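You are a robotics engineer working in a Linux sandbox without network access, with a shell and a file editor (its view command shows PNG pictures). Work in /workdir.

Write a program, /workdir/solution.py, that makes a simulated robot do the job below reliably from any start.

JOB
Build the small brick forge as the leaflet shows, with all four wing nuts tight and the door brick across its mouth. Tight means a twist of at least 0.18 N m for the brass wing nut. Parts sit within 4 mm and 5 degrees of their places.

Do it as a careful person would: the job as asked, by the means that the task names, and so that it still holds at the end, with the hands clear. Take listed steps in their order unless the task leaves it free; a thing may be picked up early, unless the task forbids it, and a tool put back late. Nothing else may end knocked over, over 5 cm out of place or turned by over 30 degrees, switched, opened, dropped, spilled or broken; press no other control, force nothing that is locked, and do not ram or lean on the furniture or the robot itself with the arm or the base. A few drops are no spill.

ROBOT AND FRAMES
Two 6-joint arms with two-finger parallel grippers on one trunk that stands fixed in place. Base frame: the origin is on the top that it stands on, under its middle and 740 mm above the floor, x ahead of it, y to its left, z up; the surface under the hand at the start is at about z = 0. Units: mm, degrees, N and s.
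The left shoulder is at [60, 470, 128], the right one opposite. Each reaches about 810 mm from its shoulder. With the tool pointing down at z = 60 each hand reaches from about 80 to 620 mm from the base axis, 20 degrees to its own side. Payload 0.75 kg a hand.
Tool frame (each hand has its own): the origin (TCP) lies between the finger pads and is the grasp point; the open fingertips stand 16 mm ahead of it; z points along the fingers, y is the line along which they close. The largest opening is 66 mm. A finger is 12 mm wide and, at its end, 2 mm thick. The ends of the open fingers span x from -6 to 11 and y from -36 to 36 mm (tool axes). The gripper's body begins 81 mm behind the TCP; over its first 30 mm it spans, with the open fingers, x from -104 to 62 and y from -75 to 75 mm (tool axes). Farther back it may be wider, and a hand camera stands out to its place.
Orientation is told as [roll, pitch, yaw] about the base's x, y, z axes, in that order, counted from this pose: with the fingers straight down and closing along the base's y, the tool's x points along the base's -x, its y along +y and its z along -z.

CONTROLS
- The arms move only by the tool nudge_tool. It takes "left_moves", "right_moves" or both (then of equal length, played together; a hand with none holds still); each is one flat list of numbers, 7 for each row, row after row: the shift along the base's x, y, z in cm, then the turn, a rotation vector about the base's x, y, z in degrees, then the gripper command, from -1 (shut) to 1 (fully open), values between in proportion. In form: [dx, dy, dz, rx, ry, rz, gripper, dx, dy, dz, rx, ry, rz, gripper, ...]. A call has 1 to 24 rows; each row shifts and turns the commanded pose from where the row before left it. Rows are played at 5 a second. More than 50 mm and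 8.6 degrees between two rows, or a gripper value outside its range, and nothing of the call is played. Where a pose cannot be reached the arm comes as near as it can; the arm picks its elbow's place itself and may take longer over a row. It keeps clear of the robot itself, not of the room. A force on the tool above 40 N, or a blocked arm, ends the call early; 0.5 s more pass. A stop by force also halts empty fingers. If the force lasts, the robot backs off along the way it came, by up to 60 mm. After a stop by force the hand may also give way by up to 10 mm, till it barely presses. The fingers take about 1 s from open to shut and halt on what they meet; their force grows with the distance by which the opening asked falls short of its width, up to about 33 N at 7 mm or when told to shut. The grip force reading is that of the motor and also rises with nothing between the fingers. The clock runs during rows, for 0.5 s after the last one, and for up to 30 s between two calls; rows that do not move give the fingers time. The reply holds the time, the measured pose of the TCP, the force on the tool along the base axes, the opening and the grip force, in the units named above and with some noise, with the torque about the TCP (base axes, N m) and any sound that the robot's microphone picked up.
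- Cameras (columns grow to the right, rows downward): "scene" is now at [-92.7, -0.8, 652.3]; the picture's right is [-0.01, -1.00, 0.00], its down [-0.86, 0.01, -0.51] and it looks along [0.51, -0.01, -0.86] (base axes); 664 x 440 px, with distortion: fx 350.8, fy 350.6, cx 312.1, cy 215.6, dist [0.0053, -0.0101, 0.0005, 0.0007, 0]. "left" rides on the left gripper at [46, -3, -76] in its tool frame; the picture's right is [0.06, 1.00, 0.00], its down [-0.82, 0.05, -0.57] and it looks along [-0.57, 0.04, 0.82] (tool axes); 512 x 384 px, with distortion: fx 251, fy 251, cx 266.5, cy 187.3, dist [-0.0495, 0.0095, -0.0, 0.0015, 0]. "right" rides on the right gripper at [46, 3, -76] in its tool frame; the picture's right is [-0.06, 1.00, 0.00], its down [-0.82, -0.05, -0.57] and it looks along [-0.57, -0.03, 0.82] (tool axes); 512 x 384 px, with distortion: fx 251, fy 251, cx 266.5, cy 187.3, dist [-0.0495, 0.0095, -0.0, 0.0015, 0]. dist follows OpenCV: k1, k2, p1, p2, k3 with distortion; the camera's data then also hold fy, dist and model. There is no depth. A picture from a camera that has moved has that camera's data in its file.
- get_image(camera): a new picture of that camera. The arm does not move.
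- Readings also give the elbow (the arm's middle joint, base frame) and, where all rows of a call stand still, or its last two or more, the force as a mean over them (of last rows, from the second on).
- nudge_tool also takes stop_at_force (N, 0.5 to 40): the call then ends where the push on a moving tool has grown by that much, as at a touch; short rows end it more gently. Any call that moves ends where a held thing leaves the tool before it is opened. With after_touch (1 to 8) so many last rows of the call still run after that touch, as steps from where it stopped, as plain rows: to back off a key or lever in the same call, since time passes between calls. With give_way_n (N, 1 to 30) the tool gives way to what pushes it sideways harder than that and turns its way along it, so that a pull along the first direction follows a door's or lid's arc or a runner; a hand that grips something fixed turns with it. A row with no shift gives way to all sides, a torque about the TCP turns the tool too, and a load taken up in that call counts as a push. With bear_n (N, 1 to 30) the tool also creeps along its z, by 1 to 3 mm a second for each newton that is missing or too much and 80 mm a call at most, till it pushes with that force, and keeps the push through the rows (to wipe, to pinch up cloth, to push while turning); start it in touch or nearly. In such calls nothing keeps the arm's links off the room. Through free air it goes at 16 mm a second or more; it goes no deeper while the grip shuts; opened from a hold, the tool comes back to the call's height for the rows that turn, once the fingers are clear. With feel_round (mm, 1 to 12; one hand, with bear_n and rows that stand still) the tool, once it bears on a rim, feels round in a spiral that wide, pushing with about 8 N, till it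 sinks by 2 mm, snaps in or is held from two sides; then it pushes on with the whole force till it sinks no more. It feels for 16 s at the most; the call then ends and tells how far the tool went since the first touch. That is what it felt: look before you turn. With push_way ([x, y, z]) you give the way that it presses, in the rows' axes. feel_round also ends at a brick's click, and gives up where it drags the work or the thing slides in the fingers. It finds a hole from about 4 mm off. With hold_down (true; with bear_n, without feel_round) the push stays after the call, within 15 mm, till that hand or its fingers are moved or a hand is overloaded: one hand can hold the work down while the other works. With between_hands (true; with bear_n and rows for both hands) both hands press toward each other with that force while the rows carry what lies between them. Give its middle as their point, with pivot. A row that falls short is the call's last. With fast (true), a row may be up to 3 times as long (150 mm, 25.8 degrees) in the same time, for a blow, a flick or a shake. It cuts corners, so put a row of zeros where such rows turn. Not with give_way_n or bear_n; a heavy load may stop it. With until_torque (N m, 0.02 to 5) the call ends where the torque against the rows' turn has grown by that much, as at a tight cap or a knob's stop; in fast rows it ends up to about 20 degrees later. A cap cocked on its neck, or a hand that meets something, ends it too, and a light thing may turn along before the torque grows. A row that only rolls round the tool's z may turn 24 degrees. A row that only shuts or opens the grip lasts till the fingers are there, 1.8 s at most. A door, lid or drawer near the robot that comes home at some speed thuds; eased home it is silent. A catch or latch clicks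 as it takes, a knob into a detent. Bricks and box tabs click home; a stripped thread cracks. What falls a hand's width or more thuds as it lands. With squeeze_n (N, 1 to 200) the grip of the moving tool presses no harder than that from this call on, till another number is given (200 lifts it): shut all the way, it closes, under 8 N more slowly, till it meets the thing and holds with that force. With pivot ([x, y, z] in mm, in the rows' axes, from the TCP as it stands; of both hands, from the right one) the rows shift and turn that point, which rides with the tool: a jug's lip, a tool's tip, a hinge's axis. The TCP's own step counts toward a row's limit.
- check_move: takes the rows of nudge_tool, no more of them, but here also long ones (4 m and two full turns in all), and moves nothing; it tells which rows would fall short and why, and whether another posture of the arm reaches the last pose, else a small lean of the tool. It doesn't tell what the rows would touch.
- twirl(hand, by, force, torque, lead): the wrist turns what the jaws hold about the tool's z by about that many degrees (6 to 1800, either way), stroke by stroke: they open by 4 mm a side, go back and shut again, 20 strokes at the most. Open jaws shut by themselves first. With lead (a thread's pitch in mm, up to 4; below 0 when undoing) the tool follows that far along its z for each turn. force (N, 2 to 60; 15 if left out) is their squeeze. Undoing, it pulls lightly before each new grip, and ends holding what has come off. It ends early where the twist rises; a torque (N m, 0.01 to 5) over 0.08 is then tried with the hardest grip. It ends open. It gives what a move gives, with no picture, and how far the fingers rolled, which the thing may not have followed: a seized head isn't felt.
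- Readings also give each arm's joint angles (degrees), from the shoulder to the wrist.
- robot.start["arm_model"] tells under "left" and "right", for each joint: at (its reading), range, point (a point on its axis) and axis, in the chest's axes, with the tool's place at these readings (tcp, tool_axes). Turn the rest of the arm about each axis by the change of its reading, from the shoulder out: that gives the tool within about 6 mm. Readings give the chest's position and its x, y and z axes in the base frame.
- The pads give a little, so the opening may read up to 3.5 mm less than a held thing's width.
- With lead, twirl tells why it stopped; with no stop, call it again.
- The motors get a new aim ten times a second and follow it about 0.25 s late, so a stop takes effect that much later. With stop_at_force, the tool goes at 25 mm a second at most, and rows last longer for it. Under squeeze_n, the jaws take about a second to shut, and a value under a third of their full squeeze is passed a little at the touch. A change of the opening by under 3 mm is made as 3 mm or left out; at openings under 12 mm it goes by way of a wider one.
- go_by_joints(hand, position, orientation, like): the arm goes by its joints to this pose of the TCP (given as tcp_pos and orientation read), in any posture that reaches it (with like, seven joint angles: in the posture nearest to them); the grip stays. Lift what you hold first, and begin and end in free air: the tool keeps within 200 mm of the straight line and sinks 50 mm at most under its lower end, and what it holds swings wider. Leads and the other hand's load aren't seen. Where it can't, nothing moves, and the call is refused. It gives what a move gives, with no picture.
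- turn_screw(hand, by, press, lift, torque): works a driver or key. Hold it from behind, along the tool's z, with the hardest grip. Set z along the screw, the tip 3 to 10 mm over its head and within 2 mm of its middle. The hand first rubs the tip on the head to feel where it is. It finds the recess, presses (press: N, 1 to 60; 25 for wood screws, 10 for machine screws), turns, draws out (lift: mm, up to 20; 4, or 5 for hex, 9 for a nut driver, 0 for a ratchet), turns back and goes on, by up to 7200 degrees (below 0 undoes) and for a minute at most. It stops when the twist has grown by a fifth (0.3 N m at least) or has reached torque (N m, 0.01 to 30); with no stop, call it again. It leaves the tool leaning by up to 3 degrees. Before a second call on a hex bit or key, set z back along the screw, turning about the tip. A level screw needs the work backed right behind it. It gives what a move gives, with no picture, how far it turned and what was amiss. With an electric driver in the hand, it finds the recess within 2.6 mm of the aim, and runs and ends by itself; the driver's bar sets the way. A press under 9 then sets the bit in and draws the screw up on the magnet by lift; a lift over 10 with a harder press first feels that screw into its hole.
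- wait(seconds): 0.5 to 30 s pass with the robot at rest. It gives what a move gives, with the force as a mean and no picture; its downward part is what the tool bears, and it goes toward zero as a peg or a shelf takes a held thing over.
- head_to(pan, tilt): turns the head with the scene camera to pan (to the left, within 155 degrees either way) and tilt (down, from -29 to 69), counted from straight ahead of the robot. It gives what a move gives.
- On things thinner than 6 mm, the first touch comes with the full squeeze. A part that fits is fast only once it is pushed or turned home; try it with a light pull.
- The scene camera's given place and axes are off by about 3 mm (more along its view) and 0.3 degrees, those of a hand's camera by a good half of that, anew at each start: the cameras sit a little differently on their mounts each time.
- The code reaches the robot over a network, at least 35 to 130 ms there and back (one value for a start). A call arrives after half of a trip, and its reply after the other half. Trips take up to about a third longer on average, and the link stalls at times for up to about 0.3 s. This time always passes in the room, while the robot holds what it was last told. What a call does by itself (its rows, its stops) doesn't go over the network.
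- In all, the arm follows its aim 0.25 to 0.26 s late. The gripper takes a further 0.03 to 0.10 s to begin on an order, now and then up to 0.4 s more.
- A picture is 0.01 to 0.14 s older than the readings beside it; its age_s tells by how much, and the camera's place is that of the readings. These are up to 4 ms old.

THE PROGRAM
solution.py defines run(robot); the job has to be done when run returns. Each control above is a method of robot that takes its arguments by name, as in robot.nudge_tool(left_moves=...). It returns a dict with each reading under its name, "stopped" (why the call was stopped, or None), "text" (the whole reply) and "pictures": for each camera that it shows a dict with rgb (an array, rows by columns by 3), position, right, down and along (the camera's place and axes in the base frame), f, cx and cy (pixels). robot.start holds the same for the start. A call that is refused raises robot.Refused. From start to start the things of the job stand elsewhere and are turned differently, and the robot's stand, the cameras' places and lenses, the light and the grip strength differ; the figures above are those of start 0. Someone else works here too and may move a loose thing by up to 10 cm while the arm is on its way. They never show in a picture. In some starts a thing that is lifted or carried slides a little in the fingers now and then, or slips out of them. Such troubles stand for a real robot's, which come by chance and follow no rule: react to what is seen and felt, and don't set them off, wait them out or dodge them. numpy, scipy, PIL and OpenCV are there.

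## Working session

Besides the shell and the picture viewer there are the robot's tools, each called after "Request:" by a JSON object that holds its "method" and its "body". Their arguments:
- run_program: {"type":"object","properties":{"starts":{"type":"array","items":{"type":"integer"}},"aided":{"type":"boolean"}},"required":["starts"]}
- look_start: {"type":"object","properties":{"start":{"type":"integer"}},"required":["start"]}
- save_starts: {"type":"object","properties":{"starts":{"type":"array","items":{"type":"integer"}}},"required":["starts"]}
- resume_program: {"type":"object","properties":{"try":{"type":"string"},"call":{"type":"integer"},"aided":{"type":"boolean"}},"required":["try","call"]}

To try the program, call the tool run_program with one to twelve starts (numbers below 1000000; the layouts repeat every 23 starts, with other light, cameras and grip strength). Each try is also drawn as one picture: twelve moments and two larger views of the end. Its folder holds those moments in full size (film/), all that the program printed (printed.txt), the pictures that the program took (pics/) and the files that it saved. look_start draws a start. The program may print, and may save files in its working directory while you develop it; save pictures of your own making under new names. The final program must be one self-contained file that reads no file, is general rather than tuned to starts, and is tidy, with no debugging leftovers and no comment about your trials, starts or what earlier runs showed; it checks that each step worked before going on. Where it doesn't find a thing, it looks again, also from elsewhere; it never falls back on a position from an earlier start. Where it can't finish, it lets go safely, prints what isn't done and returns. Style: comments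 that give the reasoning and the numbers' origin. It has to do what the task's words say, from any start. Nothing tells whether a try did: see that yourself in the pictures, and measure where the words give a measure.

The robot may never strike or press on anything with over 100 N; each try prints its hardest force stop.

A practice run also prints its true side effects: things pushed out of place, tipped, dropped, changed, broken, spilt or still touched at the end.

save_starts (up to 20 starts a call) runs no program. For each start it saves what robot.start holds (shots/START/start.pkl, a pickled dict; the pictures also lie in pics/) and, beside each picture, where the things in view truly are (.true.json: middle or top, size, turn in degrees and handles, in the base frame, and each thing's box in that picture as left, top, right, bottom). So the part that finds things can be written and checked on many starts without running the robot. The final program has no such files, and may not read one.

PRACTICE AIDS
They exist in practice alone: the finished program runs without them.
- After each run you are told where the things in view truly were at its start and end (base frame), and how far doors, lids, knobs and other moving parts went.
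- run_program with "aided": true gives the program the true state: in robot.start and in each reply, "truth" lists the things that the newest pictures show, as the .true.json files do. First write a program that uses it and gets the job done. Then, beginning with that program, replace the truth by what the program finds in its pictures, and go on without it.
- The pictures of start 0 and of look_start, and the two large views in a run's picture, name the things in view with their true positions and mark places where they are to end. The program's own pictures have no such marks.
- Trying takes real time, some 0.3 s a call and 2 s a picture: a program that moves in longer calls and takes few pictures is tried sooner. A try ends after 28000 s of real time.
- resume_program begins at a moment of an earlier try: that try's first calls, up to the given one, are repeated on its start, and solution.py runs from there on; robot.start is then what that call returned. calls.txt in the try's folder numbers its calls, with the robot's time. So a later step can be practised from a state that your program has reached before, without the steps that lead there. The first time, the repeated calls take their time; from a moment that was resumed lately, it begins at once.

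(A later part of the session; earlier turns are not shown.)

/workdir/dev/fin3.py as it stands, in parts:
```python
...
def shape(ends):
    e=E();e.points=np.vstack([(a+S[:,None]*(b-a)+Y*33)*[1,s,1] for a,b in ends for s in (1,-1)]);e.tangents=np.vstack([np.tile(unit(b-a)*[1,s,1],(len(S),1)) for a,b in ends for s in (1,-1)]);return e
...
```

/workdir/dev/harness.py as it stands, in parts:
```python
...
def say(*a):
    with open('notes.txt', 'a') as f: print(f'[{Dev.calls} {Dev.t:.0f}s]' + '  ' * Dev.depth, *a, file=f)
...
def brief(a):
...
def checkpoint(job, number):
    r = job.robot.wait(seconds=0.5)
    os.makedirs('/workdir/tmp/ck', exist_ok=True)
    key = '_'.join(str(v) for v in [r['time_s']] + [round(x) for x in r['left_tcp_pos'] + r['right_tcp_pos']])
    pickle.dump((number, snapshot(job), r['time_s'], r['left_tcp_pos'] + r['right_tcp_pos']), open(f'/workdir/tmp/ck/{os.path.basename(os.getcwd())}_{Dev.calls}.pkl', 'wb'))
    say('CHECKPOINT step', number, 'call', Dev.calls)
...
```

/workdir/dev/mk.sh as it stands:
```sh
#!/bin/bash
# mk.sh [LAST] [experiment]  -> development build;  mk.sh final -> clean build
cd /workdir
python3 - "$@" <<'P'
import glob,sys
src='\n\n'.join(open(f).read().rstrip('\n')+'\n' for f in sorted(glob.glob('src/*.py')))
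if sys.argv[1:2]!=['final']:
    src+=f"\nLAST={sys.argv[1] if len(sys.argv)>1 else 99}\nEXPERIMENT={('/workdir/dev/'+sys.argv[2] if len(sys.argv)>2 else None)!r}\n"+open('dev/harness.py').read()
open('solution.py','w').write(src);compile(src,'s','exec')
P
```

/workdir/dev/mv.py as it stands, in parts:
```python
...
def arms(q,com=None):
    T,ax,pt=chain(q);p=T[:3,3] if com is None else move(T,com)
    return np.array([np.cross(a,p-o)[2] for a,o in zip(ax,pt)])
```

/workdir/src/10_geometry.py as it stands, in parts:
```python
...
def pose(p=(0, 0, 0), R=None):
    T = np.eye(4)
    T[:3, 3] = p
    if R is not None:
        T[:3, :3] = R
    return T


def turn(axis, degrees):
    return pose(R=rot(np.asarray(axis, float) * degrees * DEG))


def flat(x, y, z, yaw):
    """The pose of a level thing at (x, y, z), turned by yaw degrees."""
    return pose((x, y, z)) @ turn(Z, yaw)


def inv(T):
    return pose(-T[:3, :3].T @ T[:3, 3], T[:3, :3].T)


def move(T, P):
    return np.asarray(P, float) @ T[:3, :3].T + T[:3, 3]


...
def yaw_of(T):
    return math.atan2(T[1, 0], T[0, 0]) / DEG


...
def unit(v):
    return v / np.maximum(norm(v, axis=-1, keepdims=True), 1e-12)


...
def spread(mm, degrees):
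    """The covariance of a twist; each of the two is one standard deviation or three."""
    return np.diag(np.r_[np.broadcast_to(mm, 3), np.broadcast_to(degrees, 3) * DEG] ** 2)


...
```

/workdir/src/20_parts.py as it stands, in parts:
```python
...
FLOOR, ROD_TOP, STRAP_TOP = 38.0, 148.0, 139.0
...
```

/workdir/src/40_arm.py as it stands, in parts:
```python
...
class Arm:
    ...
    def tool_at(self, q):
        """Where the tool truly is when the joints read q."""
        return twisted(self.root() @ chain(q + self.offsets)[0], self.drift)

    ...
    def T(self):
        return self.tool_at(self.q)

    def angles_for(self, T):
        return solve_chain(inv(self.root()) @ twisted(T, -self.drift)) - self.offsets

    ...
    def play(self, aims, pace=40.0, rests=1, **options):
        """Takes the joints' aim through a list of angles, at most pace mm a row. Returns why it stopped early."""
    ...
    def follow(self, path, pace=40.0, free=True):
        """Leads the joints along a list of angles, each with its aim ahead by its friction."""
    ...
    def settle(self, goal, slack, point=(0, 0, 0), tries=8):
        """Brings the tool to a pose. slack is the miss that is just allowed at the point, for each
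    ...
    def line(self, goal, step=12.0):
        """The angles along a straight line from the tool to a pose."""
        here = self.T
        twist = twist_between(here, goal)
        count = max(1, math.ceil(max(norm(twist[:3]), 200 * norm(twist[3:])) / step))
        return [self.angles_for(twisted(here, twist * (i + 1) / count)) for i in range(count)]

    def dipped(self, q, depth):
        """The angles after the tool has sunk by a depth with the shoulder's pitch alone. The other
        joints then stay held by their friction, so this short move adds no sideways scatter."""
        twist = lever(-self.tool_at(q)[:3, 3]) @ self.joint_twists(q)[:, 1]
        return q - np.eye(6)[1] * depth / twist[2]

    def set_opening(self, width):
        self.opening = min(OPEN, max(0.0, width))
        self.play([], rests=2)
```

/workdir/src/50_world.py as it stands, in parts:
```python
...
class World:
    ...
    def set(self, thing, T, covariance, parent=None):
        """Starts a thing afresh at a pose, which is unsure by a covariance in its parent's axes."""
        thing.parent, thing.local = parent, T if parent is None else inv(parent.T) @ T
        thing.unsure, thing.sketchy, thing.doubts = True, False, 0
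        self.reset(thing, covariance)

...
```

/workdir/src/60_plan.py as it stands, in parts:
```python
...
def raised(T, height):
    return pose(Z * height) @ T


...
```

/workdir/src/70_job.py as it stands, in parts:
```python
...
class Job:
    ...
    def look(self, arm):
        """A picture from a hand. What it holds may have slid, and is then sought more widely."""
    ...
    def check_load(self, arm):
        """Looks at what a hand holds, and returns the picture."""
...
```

```bash
cd /workdir; cut -c1-250 runs/016_start1/notes.txt | head -90
```

```text
[338 0s] resumed 0.19999999999998863 /workdir/tmp/ck/015_start1_338.pkl
[339 528s] CHECKPOINT step 10 call 339
[339 528s] step 10
[339 528s]   inspect wing nut@[ 235.7 -375.4    0. ]/0
[339 528s]     view right [ 235.68 -375.39    0.  ] 60
[341 534s]       follow 4 42  lag [-0.9  0.3  1.6] at [ 204.8 -310.2   90.2] q3 131 F [-0.2, 2.0, 3.6] w 65.9
[342 534s]       look right corr [ 0.2 -0.3 -0.4] 0.1 burner:0.19 cpu 0.1
[342 534s]     found [('wing nut@[ 241.4 -381.5    8.2]/-154', 0.87)] cpu 0.7
[342 534s]   carry wing nut@[ 241.4 -381.5    8.2]/-154 Goal(<[388.6 -31.6 139. ] y0 t0> True)
[342 534s]     route [4.407957687599078,Stop(right <[ 233.6 -365.    16.6] y-64 t142> o52 d0),Goal(<[ 116.8 -260.1    3.2] y-110 t20> False),Stop(right <[ 125.4 -263.1   21.1] y-20 t126> o41 d0)] cpu 1.1
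[342 534s]     pick wing nut@[ 241.4 -381.5    8.2]/-154 Stop(right <[ 233.6 -365.    16.6] y-64 t142> o52 d0)
[344 542s]       follow 3 42  lag [-0.3 -0.4 -1.2] at [ 233.9 -364.6   67.8] q3 138 F [-0.4, 1.8, 3.2] w 52.2
[344 542s]       verify right wing nut@[ 241.4 -381.5    8.2]/-154 <[ 241.4 -381.5    8.2] y-154 t112>
[345 542s]         look right corr [-0.4 -0.6 -0.6] 0.1 burner:0.50 wing n:0.81(1.5,1.6) cpu 0.1
[346 544s]       follow 3 14  lag [ 1.  -0.6  0.1] at [ 231.7 -363.7   38.5] q3 139 F [0.3, 1.5, 4.1] w 52.2
[346 544s]       verify right wing nut@[ 240.1 -380.9    8.2]/-156 <[ 241.4 -381.5    8.2] y-154 t112>
[347 544s]         look right corr [0.1 0.  0. ] 0.0 burner:0.43 wing n:0.77(0.5,0.6) cpu 0.1
[348 546s]       follow 1 14  lag [-0.2  0.1  0.6] at [ 232.6 -364.    26.1] q3 140 F [0.4, 1.3, 3.1] w 52.2
[348 546s]       settle [-0.2  0.1  0.6  0.1 -0.1 -0.2] -> [-0.24  0.1   0.57  0.05 -0.1  -0.19] 0 calls
[349 547s]       follow 1 10 contact lag [-0.2 -0.2  0.2] at [ 232.6 -363.7   18.5] q3 140 F [-0.8, 0.6, 3.2] w 52.2
[350 548s]       settle [-0.2 -0.3 -1.8 -0.2  0.1 -0.1] -> [-0.56 -0.53  0.31 -0.16  0.19 -0.02] 1 calls
[351 549s]       opening (0,) 31.8 32.8
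[352 551s]       follow 3 14  lag [-0.5 -1.1 -2.2] at [ 233.4 -362.5   48.5] q3 139 F [1.8, -1.2, -5.8] w 31.8
[353 551s]       look right corr [0. 0. 0.] 0.0 burner:0.40 wing n*:0.92(0.3,3.3) cpu 0.1
[353 551s]       refind . burner brick@[ 372.  -302.1   28. ]/39
[353 551s]     place Goal(<[ 116.8 -260.1    3.2] y-110 t20> False) Stop(right <[ 125.4 -263.1   21.1] y-20 t126> o41 d0)
[354 557s]       follow 4 30  lag [-0.   1.4  2. ] at [ 124.1 -264.    40. ] q3 138 F [1.8, 0.2, 4.2] w 31.8
[355 558s]       follow 2 9  lag [-0.5 -0.6 -1.7] at [ 124.5 -261.9   25.6] q3 139 F [1.5, -0.5, 3.7] w 31.8
[356 559s]       follow 1 9 contact lag [ 0.3 -0.7 -0.5] at [ 122.  -262.8   21.4] q3 139 F [-1.3, -3.2, 7.3] w 31.8
[356 559s]       let_go right 41.4 <[ 116.8 -260.1    3.2] y-110 t20>
[357 560s]         opening (41.4,) 41.8 0.1
[358 562s]       follow 4 14  lag [-0.2 -1.1 -1.1] at [ 121.  -261.9   67.2] q3 137 F [0.3, 0.2, -5.2] w 41.8
[358 562s]   inspect wing nut@[ 116.8 -260.1    3.2]/-110
[358 562s]     view right [ 116.85 -260.07    0.  ] 60
[360 570s]       follow 3 42  lag [ 0.3 -0.4  2.6] at [  94.2 -251.4   70. ] q3 138 F [-0.5, 1.2, 3.0] w 65.9
[361 570s]       look right corr [0.1 0.2 0.2] 0.1 door b:0.97 cpu 0.0
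[361 570s]     found [('wing nut@[ 118.3 -261.6    0. ]/67', 0.92)] cpu 0.6
[361 570s]   carry wing nut@[ 118.3 -261.6    0. ]/67 Goal(<[388.6 -31.6 139. ] y0 t0> True)
[361 570s]     route [1.0,Stop(right <[ 117.5 -261.3   18.4] y157 t172> o52 d0),Goal(<[388.6 -31.6 139. ] y150 t0> True),Stop(right <[388.1 -32.3 157.4] y-120 t172> o41 d0)] cpu 0.4
[361 570s]     pick wing nut@[ 118.3 -261.6    0. ]/67 Stop(right <[ 117.5 -261.3   18.4] y157 t172> o52 d0)
[362 572s]       follow 1 42  lag [-1.5  0.4 -3.2] at [ 119.  -261.7   71.7] q3 139 F [0.6, 5.3, -0.3] w 52.9
[362 572s]       verify right wing nut@[ 118.3 -261.6    0. ]/67 <[ 118.3 -261.6    0. ] y67 t0>
[363 572s]         look right corr [-0.1  0.  -0.1] 0.0 base:0.50 wing n:0.87(0.6,0.4) cpu 0.1
[364 574s]       follow 3 14  lag [-0.2  0.3  1.6] at [ 117.1 -261.7   38.8] q3 142 F [-0.5, 1.0, 3.9] w 52.9
[364 574s]       verify right wing nut@[ 117.8 -261.8    0. ]/68 <[ 118.3 -261.6    0. ] y67 t0>
[365 574s]         look right corr [ 0.1 -0.  -0.1] 0.0 wing n:0.86 cpu 0.1
[366 576s]       follow 1 14  lag [-1.1  0.3 -0.2] at [ 118.2 -261.4   28.6] q3 143 F [-1.1, 0.9, 3.9] w 52.9
[366 576s]       settle [-1.1  0.3 -0.2  0.2  0.1 -0.2] -> [-1.06  0.28 -0.16  0.25  0.08 -0.16] 0 calls
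[367 577s]       follow 1 10 contact lag [-0.3 -0.1  0.5] at [ 117.5 -261.    19.9] q3 144 F [0.1, 0.7, 3.0] w 52.9
[368 578s]       settle [-0.3 -0.1 -1.5 -0.  -0.   0.1] -> [-0.06 -0.49 -0.37  0.05 -0.15  0.07] 1 calls
[369 579s]       opening (0,) 31.8 33.6
[370 581s]       follow 3 14  lag [-0.  -0.1 -0.9] at [ 117.8 -259.5   49.6] q3 141 F [0.8, 0.0, -5.9] w 31.8
[371 581s]       look right corr [0.  0.  0.1] 0.0 wing n*:0.96(1.3,1.4) cpu 0.1
[371 581s]     place Goal(<[388.6 -31.6 139. ] y150 t0> True) Stop(right <[388.1 -32.3 157.4] y-120 t172> o41 d0)
[372 586s]       follow 3 30  lag [-0.5  2.1  5.5] at [389.  -33.8 172.1] q3 40 F [2.8, 3.7, -2.8] w 31.8
[373 586s]       look right corr [ 0.1 -0.1  0.6] 0.1 door b:0.84 burner:0.76 strap:0.73 roof b:0.86 wall b:0.83 roof b:0.63 wing n*:0.89(0.5,0.6) cpu 0.1
[374 587s]       CHECKPOINT step 10 call 374
[374 587s] END [('base@[338.  -90.9  -0.1]/0', False), ('leaflet@[ 566.6 -123.1   -0. ]/0', False), ('holder@[427.5 316.3  -0. ]/2', False), ('wall brick@[338.1 -30.5  54. ]/0', True), ('wall brick@[ 337.8 -150.4   54. ]/-0', True), ('wall brick@[338
```

```bash
cd /workdir; ls runs/016_start1/pics | head -30; python3 - <<'E'
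import cv2,numpy as np,glob
fs=sorted(glob.glob('/workdir/runs/016_start1/pics/*right.png'))
a=cv2.imread('/workdir/runs/016_start1/ov/0353.jpg');b=cv2.imread(fs[-1]);c=cv2.imread('/workdir/runs/016_start1/ov/0373.jpg')
print(a.shape,b.shape)
b=cv2.resize(b,(a.shape[1],a.shape[0]))
cv2.imwrite('/workdir/tmp/v.png',np.hstack([cv2.resize(a,(512,384)),cv2.resize(b,(512,384)),cv2.resize(cv2.imread(fs[-1])[130:258,190:350],(480,384),interpolation=cv2.INTER_CUBIC)]))
E
```

```text
385_right.json
385_right.png
388_right.json
388_right.png
390_right.json
390_right.png
397_right.json
397_right.png
405_right.json
405_right.png
407_right.json
407_right.png
409_right.json
409_right.png
416_right.json
416_right.png
418_right.json
418_right.png
(576, 768, 3) (384, 512, 3)
```

View /workdir/tmp/v.png

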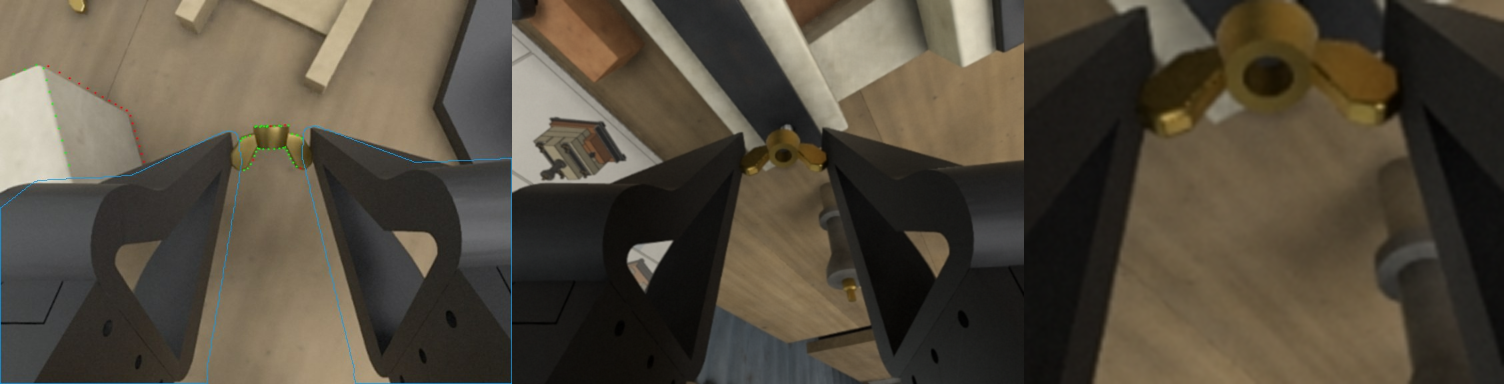

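```bash
cd /workdir; cat > dev/e1.py <<'E'
def experiment(job):
    w=job.world;arm=w.arms[1];nut=arm.load
    local=flat(51,59,STRAP_TOP,150)
    def tool(h): return raised(w.base.T@local,h)@inv(nut.local)
    foot=nut.local[:3,3]
    def st(tag): 
        r=arm.reply;say(tag,'foot',move(inv(w.base.T),move(arm.T,foot)).round(2),'q6',round(arm.q[5],1),'F',r['right_contact_force'],'M',r['right_wrist_torque'],'w',arm.width)
    def ready(): return arm.tool_at(arm.dipped(arm.angles_for(tool(9)),-4))
    arm.follow(arm.line(ready()),10);job.check_load(arm)
    arm.settle(ready(),(.4,.4,1.5,.7,.7,4),foot,tries=12);st('ready');job.check_load(arm)
    for k in range(4):
        arm.follow([arm.dipped(arm.q,4)],6,free=False);st('dip')
    job.look(arm)
    checkpoint(job,10)
    for k in range(6):
        arm.play([arm.aim+[0,0,0,0,0,30]]);st('roll')
    job.look(arm)
    for k in range(3):
        arm.follow([arm.dipped(arm.q,-3)],6,free=False);st('pull')
    job.look(arm)
E
dev/mk.sh 99 e1.py; grep -n "" runs/016_start1/calls.txt | tail -2
```

```text
373:373 586.1 s get_image
374:374 587.3 s wait
```

Request:
{"method": "resume_program", "body": {"try": "016_start1", "call": 374}}

```text
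start 1: the program ran to its end; ended at 613 s after 25 calls; force stops 0; side effects: bf nut is still touched; picture: runs/017_start1/film.png
truly, at the start (base frame, mm): forge base middle [313.0, -90.0, 74.0], turned -90.0 degrees; wall brick middle [292.0, 51.0, 16.0], turned -84.0 degrees; wall brick middle [173.0, 172.0, 16.0], turned -100.0 degrees; wall brick middle [128.0, -27.0, 16.0], turned -153.0 degrees; wall brick middle [293.0, 355.0, 16.0], turned 126.0 degrees; short brick middle [492.0, 8.0, 16.0], turned 36.0 degrees; roof brick middle [62.0, -184.0, 16.0], turned -156.0 degrees; clamp strap middle [265.0, -434.0, 15.0], turned -8.0 degrees; short brick middle [485.0, 214.0, 16.0], turned -145.0 degrees; roof brick middle [585.0, -432.0, 16.0], turned -19.0 degrees; clamp strap middle [257.0, -490.0, 15.0], turned -8.0 degrees; burner brick middle [368.0, -300.0, 28.0], turned -141.0 degrees; gas burner middle [421.0, 131.0, 74.0], turned -130.0 degrees; door brick middle [497.0, -162.0, 37.0], turned 90.0 degrees; brass wing nut middle [397.0, -540.0, 5.0], turned 104.0 degrees; brass wing nut middle [407.0, -640.0, 5.0], turned -79.0 degrees
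truly, at the end (base frame, mm): forge base middle [313.0, -90.0, 74.0], turned -90.0 degrees; wall brick middle [336.0, -30.0, 54.0], turned 90.0 degrees; wall brick middle [336.0, -31.0, 86.0], turned 90.0 degrees; wall brick middle [335.0, -150.0, 54.0], turned 90.0 degrees; wall brick middle [334.0, -150.0, 86.0], turned 90.0 degrees; short brick middle [392.0, -91.0, 54.0], turned 90.0 degrees; roof brick middle [385.0, -91.0, 118.0], turned 90.0 degrees; clamp strap middle [386.0, -89.0, 137.0], turned 90.0 degrees; short brick middle [392.0, -93.0, 86.0], turned -90.0 degrees; roof brick middle [285.0, -91.0, 118.0], turned 90.0 degrees; clamp strap middle [284.0, -89.0, 137.0], turned 90.0 degrees; burner brick middle [368.0, -300.0, 28.0], turned -141.0 degrees; gas burner middle [421.0, 131.0, 74.0], turned -130.0 degrees; door brick middle [497.0, -162.0, 37.0], turned 90.0 degrees; brass wing nut middle [375.0, -431.0, 5.0], turned -120.0 degrees; brass wing nut middle [386.0, -31.0, 153.0], turned 155.0 degrees
calls 399 time 612.6 cpu 2 done 10 troubles 0
```

```bash
cd /workdir; grep -v follow runs/017_start1/notes.txt | cut -c1-220 | head -90
```

```text
[374 0s] resumed 0.19999999999998863 /workdir/tmp/ck/016_start1_374.pkl
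[376 589s] look right corr [ 0.  -0.1  0.1] 0.0 door b:0.82 strap:0.69 burner:0.74 roof b:0.96 wall b:0.88 roof b:0.53 wing n*:0.89 cpu 0.2
[381 594s] settle [-0.4 -1.5 -2.7 -0.7  0.1  0.4] -> [-0.07 -0.11  0.14 -0.24  0.13 -0.47] 5 calls
[381 594s] ready foot [ 51.05  59.02 151.74] q6 -5.9 F [0.3, 1.1, -1.2] M [-0.07, 0.17, -0.01] w 31.8
[382 594s] look right corr [ 0.1 -0.   0. ] 0.0 burner:0.69 door b:0.81 strap:0.65 roof b:1.00 wall b:0.79 roof b:0.67 wing n*:0.89 cpu 0.2
[383 596s] dip foot [ 51.42  58.65 149.03] q6 -5.9 F [-5.8, -7.8, -1.8] M [0.16, -0.07, -0.01] w 31.8
[384 597s] dip foot [ 50.88  58.22 147.39] q6 -5.9 F [-3.0, -3.3, 4.5] M [0.11, 0.06, 0.0] w 31.8
[385 598s] dip foot [ 50.78  58.13 147.29] q6 -5.9 F [5.7, 8.1, 11.6] M [-0.18, 0.18, -0.03] w 31.8
[386 600s] dip foot [ 50.8   58.15 147.31] q6 -5.9 F [4.5, 6.1, 9.8] M [-0.17, 0.23, 0.01] w 31.8
[387 600s] look right corr [-0.   0.1 -0. ] 0.0 burner:0.62 door b:0.85 strap:0.62 roof b:1.00 wall b:0.81 roof b:0.47 wing n*:0.88 cpu 0.2
[388 601s] CHECKPOINT step 10 call 388
[389 602s] roll foot [ 49.94  59.56 146.09] q6 23.9 F [-0.7, -0.5, 2.3] M [-0.02, 0.16, 0.07] w 31.1
[390 603s] roll foot [ 49.41  60.74 145.35] q6 54.0 F [-5.4, -7.9, -2.2] M [0.22, -0.12, 0.03] w 30.3
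[391 604s] roll foot [ 49.88  62.04 144.25] q6 83.9 F [-5.4, -6.8, -1.5] M [0.12, -0.14, 0.08] w 29.6
[392 606s] roll foot [ 51.02  62.76 143.39] q6 113.8 F [9.4, 12.3, 10.3] M [-0.11, 0.15, 0.06] w 29.6
[393 607s] roll foot [ 52.45  63.04 142.97] q6 143.9 F [-3.5, -5.0, -1.2] M [0.07, -0.28, 0.05] w 29.2
[394 608s] roll foot [ 53.45  62.61 141.97] q6 173.7 F [0.8, 1.2, 1.2] M [-0.14, 0.02, 0.02] w 29.2
[395 608s] look right corr [-0.3  0.2 -0.3] 0.2 base:0.91 wall b:0.89 door b:0.84 roof b:0.82 wall b:0.63 roof b:0.80 strap:0.92 strap:0.91 wall b:0.84 wall b:0.47 wing n*:0.52(2.7,0.4) cpu 0.3
[396 610s] pull foot [ 53.15  62.96 141.57] q6 173.7 F [5.6, 8.3, -9.9] M [-0.07, 0.0, -0.04] w 29.2
[397 611s] pull foot [ 53.25  63.06 141.67] q6 173.7 F [-3.6, -5.8, -17.5] M [0.27, -0.22, -0.03] w 29.2
[398 613s] pull foot [ 53.13  63.03 141.64] q6 173.7 F [-3.5, -4.5, -19.0] M [0.22, -0.19, 0.01] w 29.2
[399 613s] look right corr [-0.  -0.1 -0. ] 0.0 base:0.86 wall b:0.86 door b:0.84 roof b:0.76 wall b:0.63 roof b:0.90 strap:0.95 strap:1.00 wall b:0.84 wall b:0.56 wing n*:0.85 cpu 0.2
[399 613s] END [('base@[338.  -90.9  -0. ]/0', False), ('leaflet@[ 566.6 -123.1   -0. ]/0', False), ('holder@[427.5 316.3  -0. ]/2', False), ('wall brick@[338.1 -30.5  54. ]/0', True), ('wall brick@[ 337.8 -150.4   54. ]
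```

```bash
cd /workdir; cat > dev/e1.py <<'E'
def experiment(job):
    w=job.world;arm=w.arms[1];nut=arm.load
    foot=nut.local[:3,3].copy()
    def st(tag): 
        r=arm.reply;say(tag,'foot',move(inv(w.base.T),move(arm.T,foot)).round(2),'q6',round(arm.q[5],1),'e6',round(arm.aim[5]-arm.q[5],2),'F',r['right_contact_force'],'M',r['right_wrist_torque'],'w',arm.width)
    st('start')
    rod=move(w.base.T,(51,59,0))
    def about(T,a): return pose(rod)@turn(Z,-a)@pose(-rod)@T
    T0=arm.T
    for a in (0,15,30,45,60,90):
        arm.follow(arm.line(about(T0,a)),10,free=False);st(f'turned {a}')
        arm.follow([arm.dipped(arm.q,-5)],6,free=False);st('  pull')
        up=arm.T[2,3]-T0[2,3]
        arm.follow([arm.dipped(arm.q,up+4)],6,free=False);st('  press')
        if up<1.5: break
    N=arm.T@nut.local;arm.set_opening(45);arm.load=None
    w.set(nut,flat(*rod[:2],147,yaw_of(N)),spread((.3,.3,1),(1,1,5)));job.look(arm);say('nut',brief(nut))
    checkpoint(job,10)
    # fork
    axis=arm.T[:3,2];turned=0
    def fork(z):
        y=np.cross(axis,nut.T[:3,0]);y=unit(y);R=np.c_[np.cross(y,axis),y,axis]
        T=pose(np.r_[rod[:2],z+7]-16*axis,R)
        return T
    T=fork(147);q=arm.angles_for(T);q[5]=(q[5]+120)%180-120
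    foot[:]=(0,0,16)
    arm.follow([np.r_[arm.q[:5],q[5]]],40);arm.settle(arm.tool_at(q),(1,1,1,1,1,2),foot);st('fork')
    T=arm.tool_at(q)
    for k in range(22):
        arm.set_opening(17);st('shut')
        if k==0: job.look(arm)
        start=arm.aim.copy()
        if k<15:
            s=arm.play([start+[0,0,0,0,0,220]],until_torque=0.15);st(f'stroke {k} {s}')
        else: s=True
        if s:
            for j in range(40):
                arm.play([arm.aim+[0,0,0,0,0,5]],rests=2);st(f'  tight {j}')
                if arm.q[5]>q[5]+214: break
        arm.set_opening(44)
        turned+=180
        qq=arm.angles_for(raised(T,-turned/360))
        qq[5]=q[5]
        arm.follow([qq],40);arm.settle(arm.tool_at(qq),(1.2,1.2,1.2,2,2,3),foot,tries=3)
        if k%5==4: job.look(arm)
        if s and k>18: break
E
dev/mk.sh 99 e1.py
```

```text
(no output)
```

Request:
{"method": "resume_program", "body": {"try": "017_start1", "call": 388}}

```text
start 1: the program ran to its end; ended at 1266 s after 456 calls; force stops 0; side effects: none; picture: runs/018_start1/film.png
truly, at the start (base frame, mm): forge base middle [313.0, -90.0, 74.0], turned -90.0 degrees; wall brick middle [292.0, 51.0, 16.0], turned -84.0 degrees; wall brick middle [173.0, 172.0, 16.0], turned -100.0 degrees; wall brick middle [128.0, -27.0, 16.0], turned -153.0 degrees; wall brick middle [293.0, 355.0, 16.0], turned 126.0 degrees; short brick middle [492.0, 8.0, 16.0], turned 36.0 degrees; roof brick middle [62.0, -184.0, 16.0], turned -156.0 degrees; clamp strap middle [265.0, -434.0, 15.0], turned -8.0 degrees; short brick middle [485.0, 214.0, 16.0], turned -145.0 degrees; roof brick middle [585.0, -432.0, 16.0], turned -19.0 degrees; clamp strap middle [257.0, -490.0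, 15.0], turned -8.0 degrees; burner brick middle [368.0, -300.0, 28.0], turned -141.0 degrees; gas burner middle [421.0, 131.0, 74.0], turned -130.0 degrees; door brick middle [497.0, -162.0, 37.0], turned 90.0 degrees; brass wing nut middle [397.0, -540.0, 5.0], turned 104.0 degrees; brass wing nut middle [407.0, -640.0, 5.0], turned -79.0 degrees
truly, at the end (base frame, mm): forge base middle [328.0, -75.0, 74.0], turned -88.0 degrees; wall brick middle [348.0, -15.0, 54.0], turned 92.0 degrees; wall brick middle [349.0, -16.0, 86.0], turned 92.0 degrees; wall brick middle [351.0, -134.0, 54.0], turned 91.0 degrees; wall brick middle [350.0, -134.0, 86.0], turned 92.0 degrees; short brick middle [407.0, -74.0, 54.0], turned 92.0 degrees; roof brick middle [400.0, -73.0, 118.0], turned 92.0 degrees; clamp strap middle [401.0, -72.0, 136.0], turned 92.0 degrees; short brick middle [406.0, -75.0, 86.0], turned -88.0 degrees; roof brick middle [299.0, -77.0, 118.0], turned 92.0 degrees; clamp strap middle [299.0, -76.0, 136.0], turned 92.0 degrees; burner brick middle [368.0, -300.0, 28.0], turned -141.0 degrees; gas burner middle [421.0, 131.0, 74.0], turned -130.0 degrees; door brick middle [497.0, -162.0, 37.0], turned 90.0 degrees; brass wing nut middle [375.0, -431.0, 5.0], turned -120.0 degrees; brass wing nut middle [399.0, -14.0, 148.0], turned 179.0 degrees
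calls 844 time 1265.9 cpu 5 done 10 troubles 0
```

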